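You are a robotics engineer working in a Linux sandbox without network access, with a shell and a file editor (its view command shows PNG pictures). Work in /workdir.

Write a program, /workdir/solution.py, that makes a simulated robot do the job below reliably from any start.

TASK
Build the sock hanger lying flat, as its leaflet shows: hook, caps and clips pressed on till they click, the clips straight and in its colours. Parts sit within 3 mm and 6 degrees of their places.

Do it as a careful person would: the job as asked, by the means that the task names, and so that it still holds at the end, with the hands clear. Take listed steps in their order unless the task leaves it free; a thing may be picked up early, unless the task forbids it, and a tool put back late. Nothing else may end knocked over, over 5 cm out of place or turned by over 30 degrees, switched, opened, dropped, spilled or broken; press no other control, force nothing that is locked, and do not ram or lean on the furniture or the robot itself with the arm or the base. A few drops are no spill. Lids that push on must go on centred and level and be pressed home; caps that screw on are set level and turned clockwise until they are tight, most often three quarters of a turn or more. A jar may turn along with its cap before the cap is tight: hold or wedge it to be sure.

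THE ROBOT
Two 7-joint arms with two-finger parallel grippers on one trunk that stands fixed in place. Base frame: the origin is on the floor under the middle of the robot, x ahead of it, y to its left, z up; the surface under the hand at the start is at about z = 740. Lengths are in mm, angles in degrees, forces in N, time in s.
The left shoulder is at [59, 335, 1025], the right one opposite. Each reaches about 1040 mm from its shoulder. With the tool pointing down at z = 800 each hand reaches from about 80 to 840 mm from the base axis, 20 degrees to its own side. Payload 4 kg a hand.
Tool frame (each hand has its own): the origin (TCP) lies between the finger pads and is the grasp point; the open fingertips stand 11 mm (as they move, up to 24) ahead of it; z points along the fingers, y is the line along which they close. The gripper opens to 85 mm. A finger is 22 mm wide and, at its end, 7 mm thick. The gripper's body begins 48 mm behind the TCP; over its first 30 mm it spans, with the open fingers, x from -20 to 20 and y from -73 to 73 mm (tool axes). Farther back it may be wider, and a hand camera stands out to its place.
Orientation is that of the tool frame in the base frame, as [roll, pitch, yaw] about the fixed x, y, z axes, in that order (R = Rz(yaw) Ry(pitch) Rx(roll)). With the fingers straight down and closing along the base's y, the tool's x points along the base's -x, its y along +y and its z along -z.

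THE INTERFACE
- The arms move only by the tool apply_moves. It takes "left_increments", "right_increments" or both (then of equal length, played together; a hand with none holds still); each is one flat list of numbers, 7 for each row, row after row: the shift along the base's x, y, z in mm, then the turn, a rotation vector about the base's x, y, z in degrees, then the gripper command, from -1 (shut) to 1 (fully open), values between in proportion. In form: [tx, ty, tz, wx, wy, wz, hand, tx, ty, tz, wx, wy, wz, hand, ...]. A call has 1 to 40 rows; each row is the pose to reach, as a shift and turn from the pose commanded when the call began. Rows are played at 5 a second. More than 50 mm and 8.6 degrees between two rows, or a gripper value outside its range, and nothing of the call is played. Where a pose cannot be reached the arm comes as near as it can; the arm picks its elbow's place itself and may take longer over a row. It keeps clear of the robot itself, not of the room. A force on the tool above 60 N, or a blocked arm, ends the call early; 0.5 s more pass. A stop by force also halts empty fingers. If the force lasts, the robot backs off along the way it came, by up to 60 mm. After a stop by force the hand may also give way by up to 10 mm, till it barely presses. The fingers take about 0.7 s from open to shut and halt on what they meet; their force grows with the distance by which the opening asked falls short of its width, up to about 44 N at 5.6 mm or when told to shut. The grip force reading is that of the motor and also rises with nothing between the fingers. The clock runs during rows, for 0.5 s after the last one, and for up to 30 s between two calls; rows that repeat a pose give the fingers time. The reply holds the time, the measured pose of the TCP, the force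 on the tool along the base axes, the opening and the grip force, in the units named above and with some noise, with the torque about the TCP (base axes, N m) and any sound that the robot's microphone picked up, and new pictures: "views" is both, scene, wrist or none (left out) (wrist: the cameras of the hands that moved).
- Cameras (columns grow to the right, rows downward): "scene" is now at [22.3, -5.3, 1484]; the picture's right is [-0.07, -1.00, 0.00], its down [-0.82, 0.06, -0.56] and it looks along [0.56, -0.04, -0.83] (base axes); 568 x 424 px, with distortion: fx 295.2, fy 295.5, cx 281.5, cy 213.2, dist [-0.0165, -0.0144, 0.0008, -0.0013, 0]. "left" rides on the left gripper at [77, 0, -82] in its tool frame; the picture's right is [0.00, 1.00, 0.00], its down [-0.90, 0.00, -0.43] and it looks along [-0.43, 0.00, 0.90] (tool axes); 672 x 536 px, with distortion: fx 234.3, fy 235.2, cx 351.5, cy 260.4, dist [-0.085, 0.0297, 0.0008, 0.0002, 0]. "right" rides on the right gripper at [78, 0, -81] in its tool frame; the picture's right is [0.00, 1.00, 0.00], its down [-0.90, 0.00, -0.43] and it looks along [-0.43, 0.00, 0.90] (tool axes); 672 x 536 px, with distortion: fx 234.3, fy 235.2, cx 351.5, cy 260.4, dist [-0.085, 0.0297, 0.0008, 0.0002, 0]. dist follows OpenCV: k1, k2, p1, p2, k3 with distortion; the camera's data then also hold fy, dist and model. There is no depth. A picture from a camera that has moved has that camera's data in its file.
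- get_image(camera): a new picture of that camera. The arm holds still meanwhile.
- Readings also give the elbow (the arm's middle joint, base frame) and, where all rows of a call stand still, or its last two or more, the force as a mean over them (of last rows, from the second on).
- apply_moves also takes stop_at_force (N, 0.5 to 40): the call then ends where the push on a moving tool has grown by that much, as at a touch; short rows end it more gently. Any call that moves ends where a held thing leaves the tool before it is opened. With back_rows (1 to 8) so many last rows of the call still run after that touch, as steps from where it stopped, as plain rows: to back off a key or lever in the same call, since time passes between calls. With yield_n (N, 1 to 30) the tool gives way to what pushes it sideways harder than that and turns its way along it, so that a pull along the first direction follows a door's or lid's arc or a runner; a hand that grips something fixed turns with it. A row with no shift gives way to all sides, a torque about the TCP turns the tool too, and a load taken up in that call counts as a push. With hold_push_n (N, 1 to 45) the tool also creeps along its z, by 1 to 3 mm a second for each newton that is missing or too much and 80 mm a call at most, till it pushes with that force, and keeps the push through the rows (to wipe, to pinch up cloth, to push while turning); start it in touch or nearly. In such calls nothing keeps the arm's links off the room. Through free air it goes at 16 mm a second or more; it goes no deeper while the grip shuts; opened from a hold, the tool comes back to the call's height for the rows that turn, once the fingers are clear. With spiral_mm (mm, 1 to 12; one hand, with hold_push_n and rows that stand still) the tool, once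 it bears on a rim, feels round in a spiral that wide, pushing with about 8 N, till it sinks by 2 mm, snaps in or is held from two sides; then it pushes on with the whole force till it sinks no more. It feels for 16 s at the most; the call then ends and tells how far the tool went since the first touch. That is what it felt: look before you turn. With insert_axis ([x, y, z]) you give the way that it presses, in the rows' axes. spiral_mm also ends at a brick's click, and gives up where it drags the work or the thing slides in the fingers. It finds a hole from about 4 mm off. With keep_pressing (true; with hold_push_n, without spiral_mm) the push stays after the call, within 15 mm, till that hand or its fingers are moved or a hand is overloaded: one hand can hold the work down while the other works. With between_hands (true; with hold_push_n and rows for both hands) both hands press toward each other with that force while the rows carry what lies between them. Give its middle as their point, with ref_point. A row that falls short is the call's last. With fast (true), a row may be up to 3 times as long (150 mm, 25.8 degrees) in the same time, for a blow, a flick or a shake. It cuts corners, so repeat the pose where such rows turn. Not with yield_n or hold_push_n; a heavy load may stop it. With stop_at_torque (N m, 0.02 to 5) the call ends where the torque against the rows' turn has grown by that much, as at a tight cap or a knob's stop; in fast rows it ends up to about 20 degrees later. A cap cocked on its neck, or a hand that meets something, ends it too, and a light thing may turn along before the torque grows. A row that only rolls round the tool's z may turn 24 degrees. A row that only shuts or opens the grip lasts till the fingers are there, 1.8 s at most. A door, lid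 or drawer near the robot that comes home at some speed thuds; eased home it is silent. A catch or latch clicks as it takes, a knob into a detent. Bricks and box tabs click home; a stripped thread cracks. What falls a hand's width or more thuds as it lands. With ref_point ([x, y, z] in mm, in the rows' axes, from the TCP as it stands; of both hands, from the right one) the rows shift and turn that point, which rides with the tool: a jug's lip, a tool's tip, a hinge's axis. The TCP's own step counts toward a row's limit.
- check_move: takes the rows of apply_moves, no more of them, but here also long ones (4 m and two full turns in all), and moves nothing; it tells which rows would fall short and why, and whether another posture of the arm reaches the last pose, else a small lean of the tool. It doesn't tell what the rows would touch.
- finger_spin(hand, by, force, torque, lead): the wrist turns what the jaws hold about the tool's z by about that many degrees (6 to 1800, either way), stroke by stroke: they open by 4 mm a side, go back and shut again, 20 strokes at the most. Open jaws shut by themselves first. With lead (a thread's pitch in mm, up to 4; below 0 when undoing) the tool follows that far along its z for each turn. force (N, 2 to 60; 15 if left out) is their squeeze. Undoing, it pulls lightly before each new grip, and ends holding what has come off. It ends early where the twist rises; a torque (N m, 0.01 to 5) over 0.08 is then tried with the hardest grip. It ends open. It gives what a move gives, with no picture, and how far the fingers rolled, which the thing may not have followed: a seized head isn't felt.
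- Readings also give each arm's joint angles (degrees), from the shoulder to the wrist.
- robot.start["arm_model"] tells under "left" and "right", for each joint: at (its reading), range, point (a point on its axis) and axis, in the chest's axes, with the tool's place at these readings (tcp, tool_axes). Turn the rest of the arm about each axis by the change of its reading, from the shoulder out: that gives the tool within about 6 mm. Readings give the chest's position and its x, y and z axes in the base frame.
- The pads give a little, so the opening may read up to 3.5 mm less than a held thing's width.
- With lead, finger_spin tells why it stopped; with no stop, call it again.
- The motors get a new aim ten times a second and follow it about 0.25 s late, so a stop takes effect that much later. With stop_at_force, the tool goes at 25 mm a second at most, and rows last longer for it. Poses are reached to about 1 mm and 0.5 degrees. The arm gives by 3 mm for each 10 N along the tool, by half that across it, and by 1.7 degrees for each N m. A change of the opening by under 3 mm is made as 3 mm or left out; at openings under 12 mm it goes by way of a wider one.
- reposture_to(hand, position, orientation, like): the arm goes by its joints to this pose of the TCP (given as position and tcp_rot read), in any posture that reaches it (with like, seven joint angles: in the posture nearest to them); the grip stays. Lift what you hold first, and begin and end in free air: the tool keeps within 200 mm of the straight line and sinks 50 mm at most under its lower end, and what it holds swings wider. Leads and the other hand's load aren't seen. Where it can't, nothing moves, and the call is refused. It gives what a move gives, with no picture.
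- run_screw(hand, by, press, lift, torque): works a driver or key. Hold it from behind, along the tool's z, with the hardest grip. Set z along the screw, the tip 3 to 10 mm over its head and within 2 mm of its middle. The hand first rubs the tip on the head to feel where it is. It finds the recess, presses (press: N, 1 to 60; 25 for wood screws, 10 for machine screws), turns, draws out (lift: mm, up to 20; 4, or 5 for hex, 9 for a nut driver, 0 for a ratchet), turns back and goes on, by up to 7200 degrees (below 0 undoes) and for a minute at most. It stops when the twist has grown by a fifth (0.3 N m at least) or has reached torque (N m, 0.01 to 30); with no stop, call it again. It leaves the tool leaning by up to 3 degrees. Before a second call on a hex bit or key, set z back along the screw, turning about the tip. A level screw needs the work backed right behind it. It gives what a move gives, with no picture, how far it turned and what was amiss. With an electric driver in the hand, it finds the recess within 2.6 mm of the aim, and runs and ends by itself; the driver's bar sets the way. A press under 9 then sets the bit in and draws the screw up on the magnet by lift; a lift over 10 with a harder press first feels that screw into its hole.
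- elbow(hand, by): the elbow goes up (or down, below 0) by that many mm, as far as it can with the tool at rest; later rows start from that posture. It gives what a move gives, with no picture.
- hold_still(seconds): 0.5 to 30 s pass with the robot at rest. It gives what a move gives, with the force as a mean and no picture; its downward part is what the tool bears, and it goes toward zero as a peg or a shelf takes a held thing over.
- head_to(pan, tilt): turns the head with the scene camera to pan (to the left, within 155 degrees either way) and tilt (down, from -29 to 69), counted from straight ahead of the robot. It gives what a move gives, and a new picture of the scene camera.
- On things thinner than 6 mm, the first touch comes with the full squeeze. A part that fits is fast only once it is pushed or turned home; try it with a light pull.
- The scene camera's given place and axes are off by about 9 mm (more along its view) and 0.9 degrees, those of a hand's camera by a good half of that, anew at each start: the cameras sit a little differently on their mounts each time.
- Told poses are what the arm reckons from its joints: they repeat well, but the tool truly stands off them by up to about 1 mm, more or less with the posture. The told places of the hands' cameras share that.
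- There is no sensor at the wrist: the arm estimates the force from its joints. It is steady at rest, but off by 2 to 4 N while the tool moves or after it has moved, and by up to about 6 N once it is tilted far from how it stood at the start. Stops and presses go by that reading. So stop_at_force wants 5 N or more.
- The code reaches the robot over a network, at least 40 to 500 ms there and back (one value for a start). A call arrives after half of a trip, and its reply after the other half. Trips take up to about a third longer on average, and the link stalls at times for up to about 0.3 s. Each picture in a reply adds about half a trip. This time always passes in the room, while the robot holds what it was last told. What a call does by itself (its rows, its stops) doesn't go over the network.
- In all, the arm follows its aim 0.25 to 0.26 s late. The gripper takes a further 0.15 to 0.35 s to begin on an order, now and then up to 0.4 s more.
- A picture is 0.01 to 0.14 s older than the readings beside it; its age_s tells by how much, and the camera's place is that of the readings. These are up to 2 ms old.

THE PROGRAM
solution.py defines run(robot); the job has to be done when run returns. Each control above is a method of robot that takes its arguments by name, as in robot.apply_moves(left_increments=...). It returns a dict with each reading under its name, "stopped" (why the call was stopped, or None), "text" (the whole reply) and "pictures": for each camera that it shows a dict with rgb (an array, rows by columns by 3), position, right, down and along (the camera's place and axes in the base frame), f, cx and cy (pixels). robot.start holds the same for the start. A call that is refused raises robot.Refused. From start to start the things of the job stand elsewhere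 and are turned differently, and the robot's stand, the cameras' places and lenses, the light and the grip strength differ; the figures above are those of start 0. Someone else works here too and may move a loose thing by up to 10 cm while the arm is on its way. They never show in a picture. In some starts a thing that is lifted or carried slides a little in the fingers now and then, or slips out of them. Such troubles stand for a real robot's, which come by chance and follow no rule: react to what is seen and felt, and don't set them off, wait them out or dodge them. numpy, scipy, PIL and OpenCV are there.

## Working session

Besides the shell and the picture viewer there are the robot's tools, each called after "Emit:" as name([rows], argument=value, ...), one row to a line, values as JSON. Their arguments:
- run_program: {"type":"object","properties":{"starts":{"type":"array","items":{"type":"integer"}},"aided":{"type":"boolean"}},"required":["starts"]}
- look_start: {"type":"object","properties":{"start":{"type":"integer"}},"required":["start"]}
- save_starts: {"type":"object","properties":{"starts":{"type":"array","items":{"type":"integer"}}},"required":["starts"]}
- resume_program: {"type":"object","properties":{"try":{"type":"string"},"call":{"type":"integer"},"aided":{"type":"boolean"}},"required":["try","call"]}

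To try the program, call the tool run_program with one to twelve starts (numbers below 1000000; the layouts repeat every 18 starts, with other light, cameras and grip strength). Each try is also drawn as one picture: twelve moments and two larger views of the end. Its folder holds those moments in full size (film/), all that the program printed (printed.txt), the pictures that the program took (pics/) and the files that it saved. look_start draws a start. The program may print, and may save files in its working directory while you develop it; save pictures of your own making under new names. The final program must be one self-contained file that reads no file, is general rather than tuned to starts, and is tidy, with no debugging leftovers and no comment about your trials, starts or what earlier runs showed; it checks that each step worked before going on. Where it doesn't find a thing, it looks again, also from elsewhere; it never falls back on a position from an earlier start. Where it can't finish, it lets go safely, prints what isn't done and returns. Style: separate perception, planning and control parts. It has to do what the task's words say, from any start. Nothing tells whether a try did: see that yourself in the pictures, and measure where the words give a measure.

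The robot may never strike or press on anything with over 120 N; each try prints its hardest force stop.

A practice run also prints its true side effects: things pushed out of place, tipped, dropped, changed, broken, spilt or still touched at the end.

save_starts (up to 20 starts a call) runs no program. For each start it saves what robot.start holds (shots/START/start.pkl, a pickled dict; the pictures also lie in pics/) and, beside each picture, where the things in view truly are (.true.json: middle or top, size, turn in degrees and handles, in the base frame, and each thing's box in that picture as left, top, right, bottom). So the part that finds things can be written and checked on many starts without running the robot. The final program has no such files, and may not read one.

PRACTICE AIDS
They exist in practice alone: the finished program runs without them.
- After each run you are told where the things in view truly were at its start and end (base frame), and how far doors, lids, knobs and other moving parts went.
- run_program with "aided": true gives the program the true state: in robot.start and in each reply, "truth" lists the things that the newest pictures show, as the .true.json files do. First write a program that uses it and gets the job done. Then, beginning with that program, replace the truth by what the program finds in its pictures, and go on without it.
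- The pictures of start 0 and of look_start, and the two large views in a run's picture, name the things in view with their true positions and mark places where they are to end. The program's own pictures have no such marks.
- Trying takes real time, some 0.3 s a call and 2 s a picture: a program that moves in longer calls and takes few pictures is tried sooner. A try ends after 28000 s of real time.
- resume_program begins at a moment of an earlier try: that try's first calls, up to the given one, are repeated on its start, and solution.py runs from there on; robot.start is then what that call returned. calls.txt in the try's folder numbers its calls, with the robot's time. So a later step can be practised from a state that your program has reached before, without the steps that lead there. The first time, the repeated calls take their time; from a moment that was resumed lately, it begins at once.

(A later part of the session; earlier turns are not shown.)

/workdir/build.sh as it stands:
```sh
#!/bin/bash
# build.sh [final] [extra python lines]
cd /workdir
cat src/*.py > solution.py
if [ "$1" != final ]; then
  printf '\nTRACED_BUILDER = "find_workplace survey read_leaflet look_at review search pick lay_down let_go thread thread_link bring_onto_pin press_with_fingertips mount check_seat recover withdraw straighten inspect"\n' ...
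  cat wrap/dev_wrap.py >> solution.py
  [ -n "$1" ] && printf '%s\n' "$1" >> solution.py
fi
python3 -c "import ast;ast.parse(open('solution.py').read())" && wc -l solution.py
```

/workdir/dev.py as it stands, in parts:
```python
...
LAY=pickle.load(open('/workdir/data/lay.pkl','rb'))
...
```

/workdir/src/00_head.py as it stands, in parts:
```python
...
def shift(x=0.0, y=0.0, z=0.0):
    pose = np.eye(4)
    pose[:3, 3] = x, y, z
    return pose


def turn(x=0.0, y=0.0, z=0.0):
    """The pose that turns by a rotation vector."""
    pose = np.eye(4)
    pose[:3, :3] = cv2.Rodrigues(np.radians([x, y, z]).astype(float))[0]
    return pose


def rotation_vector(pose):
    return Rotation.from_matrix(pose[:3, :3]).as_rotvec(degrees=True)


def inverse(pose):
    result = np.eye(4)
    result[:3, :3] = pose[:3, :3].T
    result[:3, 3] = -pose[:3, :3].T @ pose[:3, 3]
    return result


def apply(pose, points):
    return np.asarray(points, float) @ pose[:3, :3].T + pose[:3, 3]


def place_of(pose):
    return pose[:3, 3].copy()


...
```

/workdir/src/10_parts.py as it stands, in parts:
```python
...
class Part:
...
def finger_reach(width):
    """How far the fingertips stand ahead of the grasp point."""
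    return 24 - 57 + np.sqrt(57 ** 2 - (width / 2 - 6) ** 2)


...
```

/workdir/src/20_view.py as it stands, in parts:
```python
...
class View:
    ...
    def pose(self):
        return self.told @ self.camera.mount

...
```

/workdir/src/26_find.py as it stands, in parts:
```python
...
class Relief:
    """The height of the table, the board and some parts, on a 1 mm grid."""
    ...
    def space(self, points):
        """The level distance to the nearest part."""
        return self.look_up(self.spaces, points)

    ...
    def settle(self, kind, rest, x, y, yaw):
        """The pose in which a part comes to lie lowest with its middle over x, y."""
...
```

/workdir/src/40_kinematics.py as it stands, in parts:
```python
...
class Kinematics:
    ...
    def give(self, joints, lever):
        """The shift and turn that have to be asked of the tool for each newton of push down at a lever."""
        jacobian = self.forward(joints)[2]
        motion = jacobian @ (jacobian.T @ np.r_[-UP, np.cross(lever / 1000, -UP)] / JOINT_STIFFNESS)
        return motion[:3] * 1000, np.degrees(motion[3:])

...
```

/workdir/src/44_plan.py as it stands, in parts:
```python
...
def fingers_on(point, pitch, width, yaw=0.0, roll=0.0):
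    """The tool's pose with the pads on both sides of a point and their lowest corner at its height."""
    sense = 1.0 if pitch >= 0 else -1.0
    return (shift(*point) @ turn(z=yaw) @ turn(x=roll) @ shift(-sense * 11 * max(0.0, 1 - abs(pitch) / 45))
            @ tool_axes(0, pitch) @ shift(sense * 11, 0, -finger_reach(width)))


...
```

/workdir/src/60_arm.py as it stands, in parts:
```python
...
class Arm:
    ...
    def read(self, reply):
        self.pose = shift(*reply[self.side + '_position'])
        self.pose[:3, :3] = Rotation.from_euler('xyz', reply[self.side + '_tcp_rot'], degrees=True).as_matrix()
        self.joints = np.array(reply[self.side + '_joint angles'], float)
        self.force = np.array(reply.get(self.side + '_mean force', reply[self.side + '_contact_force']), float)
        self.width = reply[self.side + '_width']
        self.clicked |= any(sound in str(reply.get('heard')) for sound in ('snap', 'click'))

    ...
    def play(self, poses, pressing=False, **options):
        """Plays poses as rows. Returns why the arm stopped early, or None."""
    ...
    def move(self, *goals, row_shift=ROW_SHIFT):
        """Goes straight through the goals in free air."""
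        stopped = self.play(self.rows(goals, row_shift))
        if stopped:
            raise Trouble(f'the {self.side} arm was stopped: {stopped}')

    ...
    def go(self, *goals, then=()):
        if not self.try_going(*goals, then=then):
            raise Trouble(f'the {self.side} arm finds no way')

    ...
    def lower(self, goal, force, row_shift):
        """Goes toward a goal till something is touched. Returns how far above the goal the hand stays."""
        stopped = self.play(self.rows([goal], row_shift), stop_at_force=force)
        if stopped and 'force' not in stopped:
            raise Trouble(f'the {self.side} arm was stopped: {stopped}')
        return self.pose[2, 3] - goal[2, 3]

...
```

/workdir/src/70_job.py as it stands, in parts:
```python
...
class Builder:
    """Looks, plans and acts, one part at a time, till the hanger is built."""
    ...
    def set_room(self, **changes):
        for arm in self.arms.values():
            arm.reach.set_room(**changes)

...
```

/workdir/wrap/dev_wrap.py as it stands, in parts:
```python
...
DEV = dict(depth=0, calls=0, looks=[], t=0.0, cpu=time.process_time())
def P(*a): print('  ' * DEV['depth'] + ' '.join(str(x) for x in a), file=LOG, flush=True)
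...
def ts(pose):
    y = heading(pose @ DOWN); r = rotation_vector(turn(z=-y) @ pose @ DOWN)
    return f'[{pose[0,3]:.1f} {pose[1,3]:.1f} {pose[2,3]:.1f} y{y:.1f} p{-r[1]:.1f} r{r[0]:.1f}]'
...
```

```bash
cd /workdir; cat > lg <<'EOF'
#!/bin/bash
# lg RUN FROM TO : compact log;  lg RUN g PATTERN
f=$(ls -d runs/*$1* | tail -1)/log.txt
c() { sed "s/{'stop_at_force': \([0-9]*\)}/s\1/; s/  */ /g; s/ *$//; s/; the commanded pose is now the measured one//; s/ t0.0\]/]/g; s/ 749.[0-9] / /g" | cut -c1-${W:-170}; }
if [ "$2" = g ]; then grep -nE "$3" $f | c; else sed -n "$2,$3p" $f | grep -v 'next_plan$' | c; fi
EOF
awk '/> pick/{skip=1} /> mount|> lay_down/{skip=0} !skip' runs/015_start1/log.txt > /tmp/l.txt; n=$(grep -n '#302 ' /tmp/l.txt | head -1 | cut -d: -f1); tail -n +$n /tmp/l.txt | grep -vE 'next_plan|observe|fresh|picture|look_at|w85|w84|let_go|check_seat|bring_onto|> seat_err|> fill' | sed "s/{'stop_at_force': \([0-9]*\)}/s\1/; s/  */ /g; s/; the commanded pose is now the measured one//" | cut -c1-140 | head -270
```

```text
 #302 523s r 19 [565.6 268.2 814.7 y-0.9 p28.5 r0.3] F [1. 0.7 1.6] w16.0 
 held black cap r0 [571.7 268.1 785.5 h-0.9 t0.2] s0.77 moved [-0.02 0.03 -0.84] [0. 0. 0.]
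 track bar 0.97 [570.7 84.1 749.6 h-0.9 t0.0] moved [1.1 -7.3 0.0 h-0.0 t0.0]
 #304 525s r 3 [567.7 236.4 815.5 y-0.8 p28.1 r-0.0] F [ 1.5 1.7 -1. ] w16.0 
 > thread [567.1 236.1 804.8 y-0.9 p28.3 r0.3] [567.1 236.1 793.8 y-0.9 p28.3 r0.3] 3
 #305 526s r 2 [567.1 236.4 804.7 y-0.9 p28.5 r0.4] F [ 0.3 3. -0.3] w16.0 
 #306 527s r 5 [566.6 235.9 804.5 y-1.1 p28.3 r0.2] F [ 0.4 3. -1.1] w16.0 
 #307 529s r 5 [567.6 236.1 805.0 y-1.1 p28.3 r0.2] F [ 0. 1.7 -0.2] w16.0 
 #308 531s r 9 [567.4 236.5 794.1 y-0.6 p28.3 r0.3] F [2.5 2. 2.1] w16.0 s8 
 < thread True (0.0s)
 #309 532s r 3 [567.4 236.7 794.0 y-0.6 p28.4 r0.3] F [2.2 1.5 3.9] w16.0 s8 
 > press [570.38 236.58 779.29] (20, 32, 42, 50, 52) 4
 #310 534s r 5 [563.8 234.8 792.5 y-1.0 p28.0 r0.4] F [10.4 5.8 30.8] w16.0 HEARD snap
 #311 536s r 5 [566.9 236.3 792.8 y-0.7 p28.2 r0.5] F [-0.2 0.5 3.6] w16.0 
 #312 537s r 1 [566.6 236.0 792.6 y-0.7 p28.1 r0.5] F [ 0.1 0.8 -0.4] w24.4 
 #313 539s r 5 [567.1 236.3 815.9 y-0.7 p28.2 r0.5] F [ 1.3 0.4 -1.9] w24.4 
 track bar 0.96 [570.9 83.6 749.6 h-0.4 t0.0] moved [0.2 -0.4 0.0 h0.5 t0.0]
 < seat_error ([0.6 0.4 0.0 h-0.0 t0.0], 0.92) (0.1s)
> mount <the frame's clip 6>
 #342 584s r 8 [624.4 -30.1 800.4 y-0.4 p11.7 r-0.2] F [ 0.4 0.5 -0.3] w18.5 
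 held red clip r0 [650.7 -30.5 771.4 h-0.8 t0.1] s0.84 moved [-0.77 -0.21 -0.58] [ 0.11 0.06 -0.42]
 track frame 0.92 [667.7 86.6 749.6 h-0.5 t0.0] moved [-0.3 0.5 0.0 h-0.0 t0.0]
 #344 585s r 2 [640.2 -29.7 799.9 y0.2 p11.6 r-0.3] F [0.4 1.3 0. ] w18.5 
 > thread [640.5 -29.8 789.6 y-0.0 p11.7 r-0.3] [640.5 -29.8 778.6 y-0.0 p11.7 r-0.3] 3
 #345 586s r 2 [640.1 -30.7 789.6 y-0.3 p11.6 r-0.3] F [ 0.2 -0.5 0.3] w18.5 
 #346 588s r 5 [640.6 -29.3 789.6 y0.2 p11.6 r-0.3] F [ 0.7 0.2 -0.4] w18.5 
 #347 589s r 5 [640.7 -29.3 789.8 y0.2 p11.6 r-0.3] F [ 0.4 0.6 -1.1] w18.5 
 #348 592s r 9 [640.6 -30.5 779.4 y-0.4 p11.9 r-0.3] F [1. 2.2 2.7] w18.5 s8 
 < thread True (0.0s)
 #349 593s r 3 [641.0 -30.1 779.2 y-0.4 p12.1 r-0.2] F [-0.8 1.3 6.5] w18.5 s8 
 > press [653.99 -30.53 764.39] (20, 32, 42, 50, 52) 4
 #350 594s r 4 [639.1 -30.5 778.8 y-0.4 p12.3 r-0.2] F [ 7.4 3.1 25.1] w18.5 
 #351 596s r 3 [637.0 -31.5 778.3 y-0.4 p12.0 r-0.3] F [10.4 4.3 34.9] w18.5 STOP locked HEARD snap
 #352 597s r 1 [637.1 -31.5 778.0 y-0.4 p12.0 r-0.3] F [1. 0.8 0.6] w27.6 
 #353 598s r 6 [637.6 -31.2 816.6 y-0.4 p12.0 r-0.3] F [ 1.2 0.5 -0.3] w27.6 
 track frame 0.92 [664.8 83.4 749.6 h-0.3 t0.0] moved [-2.8 -3.2 0.0 h0.2 t0.0]
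 < seat_error ([-0.3 1.3 0.0 h-0.4 t0.0], 0.80) (0.1s)
> mount <the frame's clip 4>
 #368 623s r 3 [635.7 -139.4 880.0 y158.8 p11.9 r0.3] F [ 0.5 -1.1 -0.4] w18.5 
 #369 624s r reposture_to [635.8 -139.5 879.9 y158.8 p11.9 r0.2] F [0.5 0.8 0.5] w18.5 
 #370 630s r 24 [622.3 60.3 800.3 y-0.2 p11.9 r0.2] F [ 2.6 0.9 -0.4] w18.5 
 held blue clip r0 [648.0 60.3 771.9 h0.2 t0.3] s0.81 moved [-0.38 0.03 0.24] [-0.05 -0.24 0.35]
 track frame 0.86 [665.0 83.0 749.6 h-0.3 t0.0] moved [0.2 -0.4 0.0 h0.0 t0.0]
 #372 631s r 2 [639.5 60.0 799.9 y-0.7 p11.6 r0.4] F [1.6 2.4 0.8] w18.5 
 > thread [639.3 59.9 789.1 y-0.7 p11.7 r0.2] [639.3 59.9 778.1 y-0.7 p11.7 r0.2] 3
 #373 632s r 2 [639.5 59.9 789.2 y-0.7 p11.6 r0.4] F [0.6 1.5 1.1] w18.5 
 #374 634s r 9 [639.6 60.2 779.5 y-0.6 p12.0 r0.0] F [0.6 1.3 2.1] w18.5 s8 
 < thread True (0.0s)
 #375 636s r 4 [639.7 60.2 779.3 y-0.6 p12.4 r0.1] F [-0.5 0.6 6.6] w18.5 s8 
 > press [652.55 60.04 764.44] (20, 32, 42, 50, 52) 4
 #376 637s r 4 [638.0 59.4 778.9 y-0.8 p12.3 r0.1] F [ 9.7 3.5 26.2] w18.5 
 #377 639s r 3 [636.4 58.3 778.3 y-0.9 p12.1 r-0.1] F [11.2 6. 34.8] w18.5 STOP locked HEARD snap
 #378 640s r 1 [637.5 59.0 777.4 y-0.9 p12.1 r-0.1] F [0.1 1.3 2. ] w27.6 
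 #379 642s r 6 [637.2 58.6 817.6 y-1.0 p12.1 r-0.0] F [-0.1 1.9 -0.3] w27.6 
 track frame 0.94 [663.2 81.2 749.6 h-0.5 t0.0] moved [-1.8 -1.8 0.0 h-0.2 t0.0]
 < seat_error ([-0.3 0.5 0.0 h-0.3 t0.0], 0.85) (0.1s)
> mount <the frame's clip 5>
 #391 665s r 21 [620.4 11.8 799.5 y-0.5 p12.1 r0.0] F [0.3 1.3 0.6] w18.5 
 held yellow clip r0 [646.2 11.5 771.6 h-0.1 t0.4] s0.69 moved [-0.4 -0.08 -0.21] [-0.42 -0.13 0.34]
 track frame 0.93 [663.4 81.6 749.6 h-0.5 t0.0] moved [0.2 0.3 0.0 h0.0 t0.0]
 #393 667s r 2 [636.7 11.9 798.4 y-0.6 p11.7 r0.4] F [0.8 0.5 0.3] w18.5 
 > thread [637.1 11.8 788.6 y-0.9 p12.0 r0.4] [637.1 11.8 777.6 y-0.9 p12.0 r0.4] 3
 #394 668s r 2 [637.0 11.7 789.1 y-1.1 p12.1 r0.7] F [0.3 1.2 0.8] w18.5 
 #395 670s r 9 [637.5 12.5 778.9 y-1.1 p12.0 r0.4] F [0.8 1.3 2.2] w18.5 s8 
 < thread True (0.0s)
 #396 672s r 4 [637.8 12.8 778.7 y-1.1 p12.2 r0.4] F [-1.2 0.4 5.7] w18.5 s8 
 > press [650.51 12.49 764.14] (20, 32, 42, 50, 52) 4
 #397 673s r 5 [635.7 11.6 777.5 y-0.9 p12.1 r-0.1] F [ 7.7 4.1 26.5] w18.5 HEARD snap
 #398 675s r 5 [637.7 11.8 777.6 y-1.0 p12.2 r0.1] F [-2.3 -0.3 7.1] w18.5 
 #399 676s r 1 [637.5 11.6 777.5 y-0.9 p12.1 r-0.0] F [0. 0.6 1.2] w27.6 
 #400 678s r 6 [637.2 11.4 813.1 y-1.0 p12.1 r-0.0] F [0.9 1.4 0.3] w27.6 
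 track frame 0.92 [664.0 80.2 749.6 h-0.4 t0.0] moved [0.7 -1.4 0.0 h0.1 t0.0]
 < seat_error ([-0.6 1.0 0.0 h-0.5 t0.0], 0.68) (0.1s)
> mount <the frame's clip 3>
 #417 706s r 3 [515.1 -141.2 879.7 y169.8 p12.0 r-0.2] F [1. 1.5 0.2] w18.5 
 #418 706s r reposture_to [515.1 -141.1 879.9 y169.8 p12.0 r-0.2] F [0.9 0.1 0.3] w18.5 
 #419 711s r 21 [616.5 92.8 823.3 y7.1 p12.0 r-0.2] F [ 1.7 1.9 -0.5] w18.5 
 #420 714s r 5 [622.4 104.0 801.3 y-0.6 p12.0 r-0.2] F [ 2.2 1.1 -0.2] w18.5 
 held blue clip r0 [648.2 103.2 772.3 h-0.5 t0.4] s0.78 moved [-0.62 -0.65 0.11] [ 0.01 -0.28 -0.2 ]
 track frame 0.89 [664.1 80.2 749.6 h-0.4 t0.0] moved [0.1 0.0 0.0 h0.0 t0.0]
 #422 715s r 2 [637.5 103.9 800.2 y-0.5 p11.4 r-0.0] F [ 1.2 -0.5 -0.2] w18.5 
 > thread [638.6 104.3 789.7 y-0.5 p11.6 r-0.2] [638.6 104.3 778.7 y-0.5 p11.6 r-0.2] 3
 #423 716s r 2 [638.7 104.5 790.2 y-0.4 p11.7 r-0.4] F [ 1.9 1.2 -1.6] w18.5 
 #424 718s r 9 [639.2 104.7 780.1 y-0.5 p11.9 r-0.4] F [ 2.1 -0.6 1.9] w18.5 s8 
 < thread True (0.0s)
 #425 720s r 4 [639.6 105.1 779.9 y-0.5 p12.1 r-0.3] F [ 1.2 -1.1 5.1] w18.5 s8 
 > press [652.3 104.47 764.74] (20, 32, 42, 50, 52) 4
 #426 721s r 5 [638.0 104.5 779.3 y-0.8 p12.1 r-0.2] F [ 9.9 4.9 26.6] w18.5 
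 #427 723s r 3 [636.1 103.5 778.5 y-0.9 p12.0 r-0.3] F [12. 5.4 35.8] w18.5 STOP locked HEARD snap
 #428 724s r 1 [637.0 103.2 777.8 y-0.9 p12.0 r-0.3] F [-0.2 1.1 0. ] w27.6 
 #429 726s r 6 [636.9 103.7 817.5 y-0.9 p12.0 r-0.3] F [ 1.2 -0.1 -1.6] w27.6 
 track frame 0.93 [662.8 80.5 749.6 h-0.6 t0.0] moved [-1.3 0.3 0.0 h-0.2 t0.0]
 < seat_error ([-0.3 -0.3 0.0 h-0.3 t0.0], 0.84) (0.1s)
> mount <the frame's clip 2>
 #440 743s r 3 [633.5 -328.2 879.6 y44.2 p12.0 r0.1] F [ 0.8 0.9 -0.3] w18.5 
 #441 745s r reposture_to [633.2 -328.4 879.4 y44.2 p11.9 r0.0] F [ 0.6 0.1 -1.9] w18.5 
 #442 748s r 15 [621.3 151.3 800.2 y0.1 p12.0 r0.1] F [1.4 1.5 0.4] w18.5 
 held yellow clip r0 [647.0 151.3 770.8 h0.2 t0.3] s0.75 moved [-0.7 0.11 -0.64] [-0.29 -0.06 0.55]
 track frame 0.90 [662.9 80.1 749.6 h-0.6 t0.0] moved [0.1 -0.4 0.0 h-0.0 t0.0]
 #444 750s r 2 [638.0 149.8 799.9 y-0.9 p11.8 r0.5] F [ 0.7 0.2 -0.1] w18.5 
 > thread [637.9 150.3 790.0 y-0.8 p11.9 r0.4] [637.9 150.3 779.0 y-0.8 p11.9 r0.4] 3
 #445 751s r 2 [638.4 150.4 790.4 y-0.9 p11.9 r0.5] F [-0.1 0.7 0.5] w18.5 
 #446 752s r 5 [637.0 150.4 789.8 y-0.9 p12.2 r0.1] F [ 0.7 -0.5 -0.2] w18.5 
 #447 754s r 5 [638.4 150.6 790.0 y-0.4 p11.9 r0.5] F [ 0.8 1.5 -0.2] w18.5 
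 #448 756s r 9 [637.4 150.3 779.8 y-0.9 p11.8 r0.5] F [0.7 0.8 0.8] w18.5 s8 STOP es on the row's line, as far along as the tool got 
 < thread True (0.0s)
 #449 758s r 3 [637.8 150.7 779.6 y-0.9 p12.1 r0.5] F [-0.1 -0.4 3.9] w18.5 s8 
 > press [650.41 150.36 764.59] (20, 32, 42, 50, 52) 4
 #450 760s r 5 [635.6 149.9 779.4 y-1.1 p12.0 r0.0] F [ 8.1 4.4 28.9] w18.5 STOP locked 
 #451 761s r 1 [635.6 149.8 778.3 y-1.1 p11.9 r0.1] F [ 0.4 0.9 -0.1] w27.6 
 #452 763s r 6 [636.1 149.7 817.2 y-1.1 p12.0 r0.1] F [ 0.2 -0.1 1. ] w27.6 
 > press_with_fingertips <the frame's clip 2> [663.0 150.0 749.6 h-0.8 t0.2]
 !! TROUBLE the frame's clip 2 didn't click
> recover
 #453 765s r 2 [635.9 149.9 817.1 y-1.1 p12.0 r0.1] F [0.2 0. 0.9] w27.6 
 > review
 track frame 0.96 [660.8 80.2 749.6 h-0.5 t0.0] moved [-2.0 0.1 0.0 h0.1 t0.0]
 track frame 0.96 [660.8 80.1 749.6 h-0.5 t0.0] moved [0.0 -0.0 0.0 h-0.0 t0.0]
 track bar 0.91 [564.3 86.1 749.6 h-0.5 t0.0] moved [-6.8 -0.2 0.0 h-0.1 t0.0]
 < review view456 (1.0s)
> lay_down [629.0 -119.5 750.9 h0.7 t0.0]
 #467 786s r 8 [602.8 -120.1 817.3 y0.7 p13.2 r-0.0] F [ 0.5 1.7 -0.7] w18.5 
 held yellow clip r0 [628.0 -119.7 788.2 h0.3 t3.1] s0.74 moved [-0.67 0.17 -3.29] [ 0.14 3.21 -0.3 ]
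 #469 788s r 2 [602.2 -120.5 799.7 y1.2 p16.5 r-0.0] F [0.4 1.3 0.3] w18.5 
 #470 790s r 7 [604.1 -120.1 780.7 y1.1 p16.3 r0.2] F [1.1 1.3 6. ] w18.5 s8 
 #471 791s r 1 [603.9 -120.3 780.6 y1.0 p16.4 r0.2] F [ 1.6 1.3 -0. ] w27.6 
 #472 793s r 6 [603.0 -120.1 813.6 y1.1 p16.0 r-0.1] F [ 0.4 2.1 -0.3] w27.6 
> mount <the frame's clip 2>
 #483 815s r 18 [618.7 151.1 801.1 y-0.4 p11.8 r-0.3] F [-0.4 1.1 0.3] w18.5 
 held yellow clip r0 [643.5 150.2 771.5 h-0.1 t0.5] s0.78 moved [-1.6 -0.68 -0.56] [-0.18 0.26 0.01]
 track frame 0.90 [660.9 79.8 749.6 h-0.5 t0.0] moved [0.0 -0.3 0.0 h0.0 t0.0]
 #485 816s r 2 [636.5 150.1 800.5 y-1.0 p12.0 r0.4] F [ 0.8 -0.9 0.1] w18.5 
 > thread [636.6 150.6 790.2 y-0.9 p11.9 r0.2] [636.6 150.6 779.2 y-0.9 p11.9 r0.2] 3
 #486 817s r 2 [637.5 150.8 790.7 y-1.0 p11.7 r0.2] F [1.6 1.1 1.2] w18.5 
 #487 818s r 5 [636.1 150.0 789.4 y-0.9 p12.0 r-0.1] F [0.3 0.3 1. ] w18.5 
 #488 820s r 5 [636.7 150.9 790.9 y-1.0 p11.7 r0.3] F [1.6 3.2 0.3] w18.5 
 #489 823s r 9 [636.9 150.9 779.9 y-1.0 p11.8 r0.3] F [1.1 0.1 0.5] w18.5 s8 STOP es on the row's line, as far along as the tool got 
 < thread True (0.0s)
 #490 824s r 3 [637.1 151.3 779.8 y-1.0 p11.9 r0.4] F [1.4 0.1 3.1] w18.5 s8 
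 > press [649.39 150.71 764.69] (20, 32, 42, 50, 52) 4
 #491 826s r 5 [633.8 150.3 779.9 y-1.2 p12.1 r-0.0] F [ 9.1 4.7 30.5] w18.5 STOP locked 
 #492 827s r 1 [635.1 150.3 778.6 y-1.2 p12.0 r0.0] F [-0.2 0. 1.3] w27.6 
 #493 829s r 6 [634.8 149.9 817.4 y-1.2 p12.1 r-0.0] F [ 0.1 -0.5 0.6] w27.6 
 > press_with_fingertips <the frame's clip 2> [661.7 150.1 749.6 h-0.6 t0.1]
 !! TROUBLE the frame's clip 2 didn't click
> recover
 #494 831s r 2 [634.6 150.1 817.3 y-1.2 p12.0 r0.0] F [ 0.2 -0.6 0.6] w27.6 
 > review
 track frame 0.96 [659.9 80.9 749.6 h-0.6 t0.0] moved [-0.9 1.0 0.0 h-0.1 t0.0]
 track frame 0.96 [659.9 80.9 749.6 h-0.6 t0.0] moved [0.0 0.0 0.0 h-0.0 t0.0]
 track bar 0.91 [562.4 86.4 749.6 h-0.3 t0.0] moved [-1.9 0.3 0.0 h0.2 t0.0]
 < review view497 (1.1s)
> lay_down [749.0 -118.0 751.9 h0.7 t0.0]
 #508 852s r 8 [723.9 -118.7 816.8 y0.8 p13.2 r-0.2] F [-0.6 0.9 0.1] w18.5 
 held yellow clip r0 [748.4 -118.2 788.6 h0.8 t3.7] s0.73 moved [-0.94 0.32 -3.09] [0.07 3.61 0.1 ]
 #510 853s r 2 [722.3 -117.5 798.7 y0.8 p16.8 r0.2] F [2.3 0.6 1.3] w18.5 
 #511 855s r 7 [723.5 -118.7 779.8 y0.7 p17.0 r0.2] F [1. 0.6 3. ] w18.5 s8 
 #512 856s r 1 [722.9 -119.3 777.0 y0.8 p16.8 r-0.0] F [1. 1. 1.6] w27.6 
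 #513 858s r 6 [723.1 -119.7 816.9 y0.8 p16.8 r-0.1] F [ 1.2 -0.2 0.4] w27.6 
#514 862s r 14 [249.5 -387.8 1000.2 y0.2 p0.2 r0.2] F [ 1.6 1.5 -0.2] w27.6 
> mount <the frame's clip 1>
 #522 876s l 13 [618.6 197.2 799.3 y-0.5 p12.5 r0.2] F [-1.5 -0.6 0.3] w18.5 
 held red clip r0 [647.3 197.6 771.5 h-0.4 t0.9] s0.85 moved [2.03 0.56 0.5 ] [ 0.18 -0.77 0.01]
 track frame 0.93 [659.5 81.4 749.6 h-0.6 t0.0] moved [-0.4 0.5 0.0 h0.0 t0.0]
 #524 878s l 2 [632.1 197.8 800.4 y-0.5 p11.2 r-0.2] F [-2.4 -0.4 0.5] w18.5 
 > thread [632.4 197.4 788.8 y-0.6 p11.6 r-0.1] [632.4 197.4 777.8 y-0.6 p11.6 r-0.1] 3
 #525 879s l 2 [632.2 197.3 788.5 y-0.5 p11.7 r0.1] F [-2.3 0.1 0.4] w18.5 
 #526 881s l 9 [633.1 197.5 779.8 y-1.0 p11.7 r-0.3] F [-1.3 -0.6 2.4] w18.5 s8 
 < thread True (0.0s)
 #527 883s l 4 [633.2 197.4 779.6 y-1.0 p12.0 r-0.3] F [-2. 0. 1.8] w18.5 s8 STOP es on the row's line, as far along as the tool got 
 > press [647.32 197.39 764.59] (20, 32, 42, 50, 52) 4
 #528 884s l 5 [628.9 197.8 778.9 y-1.0 p11.7 r-0.2] F [ 7.1 -0.7 26.2] w18.5 
 #529 886s l 3 [625.7 197.8 778.1 y-0.9 p11.7 r-0.2] F [ 8.3 -0.3 33.8] w18.5 HEARD snap
 #530 887s l 6 [633.5 197.7 778.2 y-1.0 p11.9 r-0.2] F [-2.9 -0.2 1.4] w18.5 
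 #531 888s l 1 [633.5 197.7 778.2 y-1.0 p11.9 r-0.2] F [-2. -0.3 0.7] w27.6 
 #532 890s l 6 [633.8 197.3 817.0 y-1.0 p12.0 r-0.2] F [-2.1 -0.1 0.1] w27.6 
 track frame 0.92 [662.2 82.8 749.6 h-0.0 t0.0] moved [2.7 1.5 0.0 h0.5 t0.0]
 < seat_error ([-0.3 -0.9 0.0 h-1.1 t0.0], 0.80) (0.1s)
> mount <the frame's clip 2>
 #544 911s l 14 [620.3 152.5 799.5 y0.3 p12.4 r-0.2] F [-1.7 -0.1 0.7] w18.5 
 held yellow clip r0 [646.2 152.7 771.4 h0.6 t0.7] s0.69 moved [-0.65 0.22 -0.16] [ 0.04 -0.37 0.26]
 track frame 0.83 [662.2 82.9 749.6 h-0.2 t0.0] moved [0.0 0.1 0.0 h-0.2 t0.0]
 #546 912s l 2 [636.4 150.8 799.4 y-0.9 p11.5 r0.3] F [-1.1 0.4 1. ] w18.5 
 > thread [636.9 150.6 788.9 y-0.6 p11.8 r0.2] [636.9 150.6 777.9 y-0.6 p11.8 r0.2] 3
 #547 913s l 2 [637.0 149.9 789.6 y-0.5 p12.1 r0.2] F [-1.9 0. 0.6] w18.5 
 #548 914s l 5 [636.4 151.0 788.0 y-0.5 p11.7 r-0.1] F [-1.2 -0.7 0.5] w18.5 
 #549 916s l 5 [637.2 150.5 789.1 y-0.6 p11.4 r0.3] F [-0.7 0.1 0.3] w18.5 
 #550 918s l 9 [638.2 150.3 784.7 y-0.5 p12.2 r0.6] F [-1.2 0.6 -0.5] w18.5 s8 STOP es on the row's line, as far along as the tool got 
 #551 919s l 2 [638.2 150.4 790.1 y-0.5 p12.2 r0.6] F [-2.4 0.8 -0.2] w18.5 
 #552 920s l 2 [636.7 150.8 788.9 y-0.5 p11.8 r0.3] F [-2.2 0.4 0. ] w18.5 
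 #553 923s l 9 [637.0 150.5 779.1 y-0.6 p12.0 r0.2] F [-2.3 0.1 2.1] w18.5 s8 
 < thread True (0.0s)
 #554 924s l 4 [637.4 150.5 778.8 y-0.7 p12.4 r-0.1] F [-3.7 1.4 7.2] w18.5 s8 
 > press [650.05 150.5 764.19] (20, 32, 42, 50, 52) 4
 #555 926s l 4 [635.3 151.2 778.4 y-0.7 p12.2 r-0.2] F [ 4.9 -1.6 23.7] w18.5 
 #556 927s l 4 [633.7 151.5 777.6 y-0.7 p12.2 r0.0] F [ 9. -2.3 34.6] w18.5 HEARD snap
 #557 929s l 6 [636.5 150.3 777.8 y-0.6 p12.1 r-0.0] F [-4.6 0.9 7.8] w18.5 
 #558 930s l 1 [636.1 150.4 777.7 y-0.6 p12.0 r-0.0] F [-2. 0. 0.4] w27.6 
 #559 932s l 6 [636.7 150.5 813.2 y-0.6 p12.0 r-0.0] F [-2.4 0.7 -0.3] w27.6 
 track frame 0.59 [663.6 85.3 749.6 h-0.1 t0.0] moved [1.4 2.2 0.0 h0.1 t0.0]
 < seat_error ([-1.4 1.0 0.0 h-3.5 t0.0], 0.33) (0.1s)
> mount <the bar's clip 1>
 #570 948s l 7 [520.3 203.4 799.4 y-0.2 p11.5 r0.5] F [-1.6 -0.2 0.6] w18.5 
 held blue clip r0 [546.8 203.9 771.2 h0.6 t0.2] s0.81 moved [0.25 0.56 0.61] [-0.16 -0.4 0.86]
 track bar 0.92 [564.4 86.0 749.6 h-0.1 t0.0] moved [2.1 -0.4 0.0 h0.2 t0.0]
 #572 949s l 2 [538.2 201.9 801.0 y-0.7 p11.6 r0.5] F [-1.5 -0.3 -0.2] w18.5 
 > thread [538.2 202.4 788.9 y-1.0 p11.3 r0.6] [538.2 202.4 777.9 y-1.0 p11.3 r0.6] 3
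 #573 950s l 3 [538.7 203.1 788.4 y-1.2 p11.6 r0.5] F [-1. 0.4 -0.3] w18.5 
 #574 952s l 5 [538.5 202.2 789.0 y-0.7 p10.9 r0.6] F [-1.8 0.3 -0.4] w18.5 
 #575 953s l 5 [538.0 202.3 789.2 y-1.0 p11.3 r0.6] F [-1.8 0.2 0.6] w18.5 
 #576 956s l 9 [538.8 202.0 779.8 y-1.0 p11.6 r0.5] F [-2.8 -0.3 3.9] w18.5 s8 
 < thread True (0.0s)
 #577 957s l 4 [538.7 202.1 779.6 y-0.9 p12.1 r0.5] F [-2.4 -0.1 1.5] w18.5 s8 STOP es on the row's line, as far along as the tool got 
 > press [552.03 202.11 764.59] (20, 32, 42, 50, 52) 4
 #578 959s l 5 [532.8 203.6 779.1 y-0.9 p11.7 r0.6] F [ 4.7 -2.3 23.5] w18.5 
 #579 960s l 4 [530.5 204.3 778.9 y-1.0 p11.5 r1.0] F [ 8.3 -3.4 33.8] w18.5 
 #580 962s l 4 [528.1 205.0 778.0 y-0.6 p11.2 r0.8] F [10.7 -2.7 43.8] w18.5 HEARD snap
 #581 964s l 8 [539.1 202.0 778.1 y-1.1 p11.8 r0.6] F [-1.5 0.8 1.6] w18.5 
 #582 965s l 1 [539.0 202.0 778.1 y-1.1 p12.1 r0.2] F [-1.3 0.5 1. ] w27.6 
 #583 967s l 6 [538.8 202.2 817.1 y-1.1 p12.1 r0.2] F [-1.9 -0.7 0. ] w27.6 
 track bar 0.91 [567.2 85.9 749.6 h1.3 t0.0] moved [2.7 -0.1 0.0 h1.4 t0.0]
 < seat_error ([0.4 -0.6 0.0 h-2.2 t0.0], 0.80) (0.1s)
> mount <the bar's clip 2>
 #607 1001s l 9 [525.7 136.3 799.8 y-0.1 p12.2 r0.1] F [-2.7 -0.8 0.2] w18.5 
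 held red clip r0 [552.4 136.7 771.5 h-0.2 t0.7] s0.82 moved [-0.25 0.46 -0.26] [ 0.39 -0.14 0.04]
 track bar 0.49 [567.3 84.0 749.6 h0.1 t0.0] moved [0.0 0.0 0.0 h0.0 t0.0]
 !! TROUBLE the work has moved
!! TROUBLE too much went wrong
> withdraw
 #609 1004s l 9 [526.4 136.0 778.2 y-0.1 p12.2 r0.1] F [-1.5 0. 1.5] w18.5 s8 STOP es on the row's line, as far along as the tool got 
 #610 1005s l 1 [526.4 136.0 778.2 y-0.1 p12.2 r0.1] F [-1.3 0.1 0.9] w27.6 
 #611 1006s l 6 [525.4 136.2 816.8 y-0.1 p12.2 r0.1] F [-2. 0.1 0.6] w27.6 
 #612 1008s l 2 [525.2 136.2 817.7 y-0.1 p12.2 r0.1] F [-2.1 0.1 0.7] w27.6 
 #613 1010s l 11 [250.0 399.7 999.2 y0.0 p-0.0 r-0.1] F [-1.6 0. 0.3] w27.6 
END 613 calls 1010.4 s; cpu 82
```

```bash
cd /workdir; grep -l hold_push runs/*/solution.py; for r in 011_start0 012_start0 012_start16; do echo == $r; grep -nE -i 'snap|block|push' runs/$r/log.txt | head -20 | cut -c1-260; done; grep -n -B12 -A3 'left the tool' runs/015_start1/log.txt | cut -c1-200 | sed 's/  */ /g'
```

```text
runs/002_start0/solution.py
runs/003_start0/solution.py
runs/008_start0/solution.py
== 011_start0
== 012_start0
== 012_start16
600- observe view318 [ 599.91 -191.64 756.59] 110 (0.8s)
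601- fresh red clip r0 [642.4 -190.5 749.6 h0.6 t0.0] s0.79 moved [ 0.49 0.69 -0. ]
602-> next_plan
603-< next_plan Plan(right G(red clip r0 [642.4 -190.5 749.6 h0.6 t0.0] s0.79 tool[616.0 -190.8 778.0 y0.6 p12.0 r-0.0] w18.6 o34.6) -> <the frame's clip 6>) (0.0s)
604-> pick G(red clip r0 [642.4 -190.5 749.6 h0.6 t0.0] s0.79 tool[616.0 -190.8 778.0 y0.6 p12.0 r-0.0] w18.6 o34.6)
605- #318 546s r 5 [615.6 -191.2 802.2 y0.7 p12.0 r-0.4] F [ 0.9 1.1 -1.9] w34.5 
606- #319 547s r 2 [616.6 -190.7 802.2 y0.6 p11.7 r0.0] F [ 0.2 1.2 -0.8] w34.5 
607- #320 548s r 5 [615.6 -190.6 801.6 y0.5 p12.0 r0.3] F [-0.7 0.8 0.5] w34.5 
608- #321 550s r 5 [615.7 -190.4 802.0 y0.6 p12.3 r-0.2] F [ 0.4 0.4 -0.6] w34.5 
609- #322 552s r 8 [616.2 -190.8 778.1 y0.5 p12.0 r0.3] F [ 1.3 -1.5 -0.2] w34.5 {'stop_at_force': 10} 
610- #323 554s r 1 [616.2 -190.8 778.3 y0.5 p12.0 r0.3] F [ 1.3 -1.4 -0.1] w18.5 
611- #324 555s r 6 [617.1 -190.9 820.1 y0.6 p12.0 r0.3] F [ 2.4 0.5 -0.5] w0.0 STOP e tool; the commanded pose is now the measured one 
612: !! TROUBLE the right arm was stopped: stopped in row 6 (right hand): the held thing left the tool; the commanded pose is now the measured one
613-> recover
614- #325 556s r 1 [617.1 -190.9 820.0 y0.5 p12.0 r0.3] F [ 2.4 0.4 -0.5] w0.0 
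615- #326 557s r 2 [617.2 -190.9 820.0 y0.5 p12.0 r0.3] F [ 2.4 0.4 -0.5] w0.0 
--
1111- #586 970s l 5 [558.6 347.2 839.7 y1.4 p12.2 r0.1] F [-0.3 -0.1 1.4] w85.2 
1112- #587 picture 588_left
1113- observe view588 [568.8 347.66 756.59] 110 (0.4s)
1114- fresh red clip r0 [610.5 348.5 749.6 h1.2 t0.0] s0.82 moved [-0.34 -0.05 0. ]
1115-> next_plan
1116-< next_plan Plan(left G(red clip r0 [610.5 348.5 749.6 h1.2 t0.0] s0.82 tool[584.0 348.0 778.0 y1.2 p12.0 r-0.0] w18.6 o34.6) -> <the bar's clip 2>) (0.0s)
1117-> pick G(red clip r0 [610.5 348.5 749.6 h1.2 t0.0] s0.82 tool[584.0 348.0 778.0 y1.2 p12.0 r-0.0] w18.6 o34.6)
1118- #588 973s l 5 [584.1 348.0 801.8 y0.9 p11.9 r-0.2] F [-1.3 -0.1 0.7] w34.5 
1119- #589 974s l 2 [584.1 347.9 802.0 y1.4 p12.3 r0.1] F [-0.8 -0.2 0.3] w34.5 
1120- #590 976s l 8 [584.5 348.1 777.7 y1.3 p11.6 r0.2] F [-0.7 -0.3 0.8] w34.5 {'stop_at_force': 10} 
1121- #591 977s l 1 [584.5 348.2 777.8 y0.8 p11.6 r0.2] F [-0.7 -0. 1. ] w18.5 
1122- #592 979s l 6 [583.8 348.3 819.7 y0.8 p11.6 r0.2] F [-1.7 1.1 0.9] w0.0 STOP e tool; the commanded pose is now the measured one 
1123: !! TROUBLE the left arm was stopped: stopped in row 6 (left hand): the held thing left the tool; the commanded pose is now the measured one
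1124-> recover
1125- #593 980s l 1 [583.7 348.3 819.4 y0.8 p11.6 r0.2] F [-1.7 1.1 0.9] w0.0 
1126- #594 981s l 2 [583.7 348.3 819.5 y0.8 p11.6 r0.2] F [-1.7 1.1 0.9] w0.0 
```

```bash
cd /workdir; for r in 008_start0 009_start0 010_start0; do echo == $r; ls runs/$r; grep -nE -i -B6 -A2 'snap' runs/$r/log.txt runs/$r/printed.txt | head -50 | sed 's/  */ /g' | cut -c1-230; done; grep -n -B3 -A3 hold_push runs/008_start0/solution.py | cut -c1-200
```

```text
== 008_start0
calls.txt
film
film.png
log.pkl
log.txt
pics
printed.txt
solution.py
== 009_start0
calls.txt
film
film.png
log.pkl
log.txt
pics
printed.txt
solution.py
runs/009_start0/log.txt-49-r [447. -84. 772.] at [447.2, -83.5, 775.5] F [-5.0, 0.4, 7.4] T [-0.17, -0.77, 0.15] w 17.2 
runs/009_start0/log.txt-50-r [447.2 -83.5 773. ] at [447.3, -83.3, 775.1] F [-6.2, -0.8, 12.7] T [-0.19, -0.75, 0.15] w 17.2 
runs/009_start0/log.txt-51-r [447.3 -83.3 772.6] at [447.4, -83.3, 775.1] F [-7.3, -1.6, 17.3] T [-0.24, -0.68, 0.14] w 17.2 
runs/009_start0/log.txt-52-r [447.4 -83.3 772.6] at [447.5, -83.3, 775.1] F [-8.1, -0.8, 21.0] T [-0.23, -0.63, 0.13] w 17.2 
runs/009_start0/log.txt-53-r [447.5 -83.3 772.6] at [447.6, -83.2, 775.1] F [-9.5, -1.7, 27.1] T [-0.28, -0.57, 0.12] w 17.2 
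runs/009_start0/log.txt-54-r [447.6 -83.2 772.6] at [447.7, -83.1, 775.0] F [-9.1, -2.5, 30.7] T [-0.29, -0.56, 0.11] w 17.2 
runs/009_start0/log.txt:55:r [447.7 -83.1 772.5] at [447.9, -82.8, 774.4] F [-10.5, -3.4, 35.9] T [-0.25, -0.61, 0.1] w 17.2 ['heard: snap']
runs/009_start0/log.txt-56-r [447.9 -82.8 788.4] at [448.0, -82.8, 774.6] F [-3.1, 1.8, 6.2] T [-0.13, -0.75, 0.11] w 17.2 
runs/009_start0/log.txt-57-r [448. -82.8 779.6] at [447.0, -83.8, 775.6] F [-3.6, 2.1, -0.6] T [-0.32, -0.49, 0.19] w 17.2 
== 010_start0
calls.txt
film
film.png
log.pkl
log.txt
pics
printed.txt
solution.py
79-            q=p+u(d)*dx+u(d+90)*dy
80-            a.go(h,[q[0],q[1],787],R,step=5)
81-            if mode==3:
82:                o=a.go(h,hold_push_n=15,spiral_mm=4,hold=3); P(o['text'][:400]); break
83-            o=a.go(h,[q[0],q[1],772],R,step=1,stop_at_force=8); a.pic(h)
84-            if o[h+'_position'][2]<782: break
85-        if mode in(0,2): push(a,h,30,3); a.pic(h)
```

```bash
cd /workdir; sed -n 55,110p runs/008_start0/solution.py; grep -n -i -E 'hold|spiral|N' runs/008_start0/log.txt | sed 's/  */ /g' | cut -c1-330 | head -20;  sed 's/  */ /g' runs/010_start0/log.txt | cut -c1-200 | awk 'NR>20' | grep -E 'F \[[^]]*, ([1-9][0-9]\.[0-9])\]' | head -40
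```

```text
    a.go(h,[p[0],p[1],830],R,w=w)
    c,yaw=truth(a,h,name,near); d=yaw+dd if dd is not None else 0
    p=c+u(d)*off; R=rz(d)@DOWN
    a.go(h,[p[0],p[1],790],R,w=w)
    a.go(h,[p[0],p[1],z],R,step=10)
    a.go(h,w=0)
    a.go(h,[p[0],p[1],830],R)
def push(a,h,fmax,st=2,n=14):
    for i in range(n):
        o=a.go(h,d=[0,0,-st],hold=2)
        if o[h+'_contact_force'][2]>fmax: break
def main(a):
    home(a); h='left'
    a.go(h,[450,-15,900])
    for name,near,off,slot,mode in (('blue',[425,160],8,116.67,0),('red',[416,39],8,70,1),('yellow',[425,-40],8,23.33,2),('red',[449,286],8,-23.33,3)):
        a.go(h,[near[0]-30,near[1],900],DOWN)
        pick(a,h,name,near,off)
        a.go(h,[470,50,860],DOWN)
        c,yaw=truth(a,h,'frame',[515,-15]); d=yaw+90; R=rz(d)@DOWN
        pin=c-u(d)*25.5+u(d+90)*slot
        p=pin-u(d)*(33.5-off)
        a.go(h,[p[0],p[1],800],R)
        for dx,dy in {0:[(0,0),(1,0),(-1,0),(0,1),(0,-1)],1:[(0,2.5),(0,2),(0,1.5),(0,1),(0,.5),(0,0)],2:[(-2.5,0),(-2,0),(-1.5,0),(-1,0),(-.5,0),(0,0),(1,0)],3:[(2,2)]}[mode]:
            P('off',dx,dy)
            q=p+u(d)*dx+u(d+90)*dy
            a.go(h,[q[0],q[1],787],R,step=5)
            if mode==3:
                o=a.go(h,hold_push_n=15,spiral_mm=4,hold=3); P(o['text'][:400]); break
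            o=a.go(h,[q[0],q[1],772],R,step=1,stop_at_force=8); a.pic(h)
            if o[h+'_position'][2]<782: break
        if mode in(0,2): push(a,h,30,3); a.pic(h)
        a.go(h,w=34); a.go(h,d=[0,0,40],hold=1); a.pic(h)
        truth(a,h,name,pin)
        c,yaw=truth(a,h,'frame',[515,-15]); d=yaw+90; R=rz(d)@DOWN
        pin=c-u(d)*25.5+u(d+90)*slot
        if mode<2:
            P('press')
            a.go(h,[pin[0],pin[1],800],R,w=8,hold=3); a.pic(h)
            a.go(h,[pin[0],pin[1],789],R)
            push(a,h,40,4); a.pic(h)
            a.go(h,d=[0,0,60]); a.go(h,w=36);  truth(a,h,name,pin)
7:truth blue hanger clip [425.0, 160.0, 756.0] -135.0 0
9:truth blue hanger clip [425.0, 160.0, 756.0] -135.0 0
15:truth white hanger frame [515.0, -15.0, 760.0] -90.0 0
19:l [464. 101.7 772. ] at [463.9, 102.1, 783.1] F [-1.3, 0.8, 2.1] T [-0.22, -0.2, 0.29] w 18.4 stopped in row 10 (left hand): the force on the tool changed 
22:l [465. 101.7 772. ] at [464.6, 102.1, 783.0] F [-2.0, 0.7, 2.9] T [-0.16, -0.2, 0.17] w 18.4 stopped in row 9 (left hand): the force on the tool changed 
25:l [463. 101.7 772. ] at [463.5, 102.1, 783.5] F [-2.3, 0.3, 1.0] T [0.25, -0.42, 0.41] w 18.4 stopped in row 9 (left hand): the force on the tool changed 
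28:l [464. 102.7 772. ] at [464.1, 102.7, 783.1] F [-1.0, 0.7, 2.1] T [-0.01, -0.22, 0.36] w 18.4 stopped in row 9 (left hand): the force on the tool changed 
31:l [464. 100.7 772. ] at [463.7, 100.5, 775.5] F [-1.7, 0.1, 1.0] T [0.11, -0.08, 0.35] w 18.4 stopped in row 16 (left hand): the force on the tool changed 
39:truth blue hanger clip [456.0, 100.0, 756.0] -90.0 0
40:truth white hanger frame [515.0, -15.0, 760.0] -90.0 0
52:truth blue hanger clip [456.0, 101.0, 756.0] -89.0 0
54:truth red hanger clip [416.0, 38.0, 756.0] 10.0 0
56:truth red hanger clip [416.0, 38.0, 756.0] 10.0 0
62:truth white hanger frame [515.0, -13.0, 760.0] -90.0 0
66:l [464. 59.5 772. ] at [464.8, 58.8, 782.3] F [-1.4, 1.6, 2.8] T [-0.2, -0.22, 0.23] w 18.4 stopped in row 11 (left hand): the force on the tool changed 
69:l [464. 59. 772.] at [464.5, 59.8, 782.5] F [-1.1, 0.8, 1.9] T [0.15, -0.14, 0.13] w 18.4 stopped in row 12 (left hand): the force on the tool changed 
72:l [464. 58.5 772. ] at [464.3, 58.2, 782.4] F [-1.2, -0.3, 1.2] T [0.25, -0.19, 0.22] w 18.4 stopped in row 9 (left hand): the force on the tool changed 
75:l [464. 58. 772.] at [463.9, 57.9, 774.7] F [-1.2, 0.3, 1.0] T [0.0, -0.04, 0.31] w 18.4 stopped in row 16 (left hand): the force on the tool changed 
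78:truth red hanger clip [456.0, 58.0, 756.0] -90.0 0
79:truth white hanger frame [515.0, -11.0, 760.0] -90.0 0
```

```bash
cd /workdir; cat > wrap/exp1.py <<'EOF'
def run(robot):
    R=[]
    b=Builder(robot); st=robot.start
    def note(a,tag,o,aim):
        s=a.side; d=a.pose[:3,3]-aim[:3,3]; r=rotation_vector(a.pose@inverse(aim))
        R.append(dict(tag=tag,side=s,joints=a.joints,pose=a.pose,aim=aim,F=a.force,T=np.array(o[s+'_wrist_torque'])))
        P(tag,ts(a.pose),'defl',d,r,'F',a.force,'T',R[-1]['T'],o['stopped'] and o['stopped'][-90:],f"{o['t']:.1f}")
    class S:
        start=robot.start
        def __getattr__(s,n):
            def c(**k): DEV['reply']=o=getattr(robot,n)(**k); return o
            return c
    for a in b.arms.values(): a.robot=S()
    b.set_room(middle=85,half_width=610)
    b.arms['right'].go(b.arms['right'].reach.parking)
    for side,spots in (('left',[(560,200,12),(700,380,12),(540,20,12)]),('right',[(560,200,12),(560,-60,12),(740,-60,20)])):
        a=b.arms[side]
        for x,y,p in spots:
            goal=fingers_on((x,y,749),p,0); a.opening=0
            a.go(shift(z=50)@goal,then=[goal]); a.settle(shift(z=6)@goal)
            for mode in (0,0.5,'hold'):
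                a.settle(shift(z=4)@goal)
                a.lower(shift(z=-3)@goal,8,1.5); start=a.aim; note(a,'touch',DEV['reply'],start)
                tip=apply(a.pose,[11,0,finger_reach(0)])
                travel,twist=a.kinematics.give(a.joints,tip-place_of(start)); P('model',travel,twist)
                if mode=='hold':
                    for n in (25,45):
                        o=a.robot.apply_moves(**{side+'_increments':[0,0,0,0,0,0,-1]*8},hold_push_n=n,insert_axis=[0,0,-1]); a.read(o); note(a,f'hold{n}',o,start); P(o['text'][:300].replace('\n',' | '))
                    a.aim=a.pose
                    a.play([shift(z=10)@a.pose]*2); note(a,'up',DEV['reply'],start)
                    continue
                for load in (10,20,28,35,42,48):
                    aim=shift(*(place_of(start)+load*travel*[mode,mode,1]))@turn(*load*twist*mode)@shift(*-place_of(start))@start
                    stop=a.play([aim]*3,pressing=True); note(a,f'l{mode} {load}',DEV['reply'],aim)
                    if stop or a.force[2]>46: break
                a.play([start,start]); note(a,'back',DEV['reply'],start)
            a.move(shift(z=60)@goal)
        a.go(a.reach.parking)
    pickle.dump((R,{k:v for k,v in st.items() if k!='pictures'}),open('comp.pkl','wb'))
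EOF
./build.sh "$(cat wrap/exp1.py)"; python3 - <<'EOF'
from dev import *
parts,st=pickle.load(open('data/scene1.pkl','rb'))
sc=Relief(LAY[1][0],LAY[1][1],[Part(*p) for p in parts])
for x,y in [(560,200),(700,380),(540,20),(560,-60),(740,-60)]: print(x,y,sc.space(np.array([x+11.,y,0])),sc.space(np.array([x*1.,y,0])),sc.space(np.array([x-11.,y,0])))
EOF
```

```text
2262 solution.py
560 200 41.893616 41.065018 30.56
700 380 55.551537 45.046516 34.5415
540 20 30.56 20.055 9.55
560 -60 7.0993 10.7929 16.9723
740 -60 51.29612 51.984337 41.479317
```

```bash
cd /workdir; python3 - <<'EOF'
from dev import *
parts,st=pickle.load(open('data/scene1.pkl','rb'))
sc=Relief(LAY[1][0],LAY[1][1],[Part(*p) for p in parts])
for x,y in [(570,30),(560,-200),(570,-220),(580,-200)]: print(x,y,sc.space(np.array([x+11.,y,0])),sc.space(np.array([x*1.,y,0])),sc.space(np.array([x-11.,y,0])))
EOF
sed -i 's/(540,20,12)/(575,35,12)/; s/(560,-60,12)/(570,-220,12)/' wrap/exp1.py; ./build.sh "$(cat wrap/exp1.py)"
```

```text
570 30 59.210052 48.705032 38.200012
560 -200 45.748726 42.02002 42.02002
570 -220 68.991776 64.434456 61.120056
580 -200 54.03474 49.47744 44.920124
2262 solution.py
```

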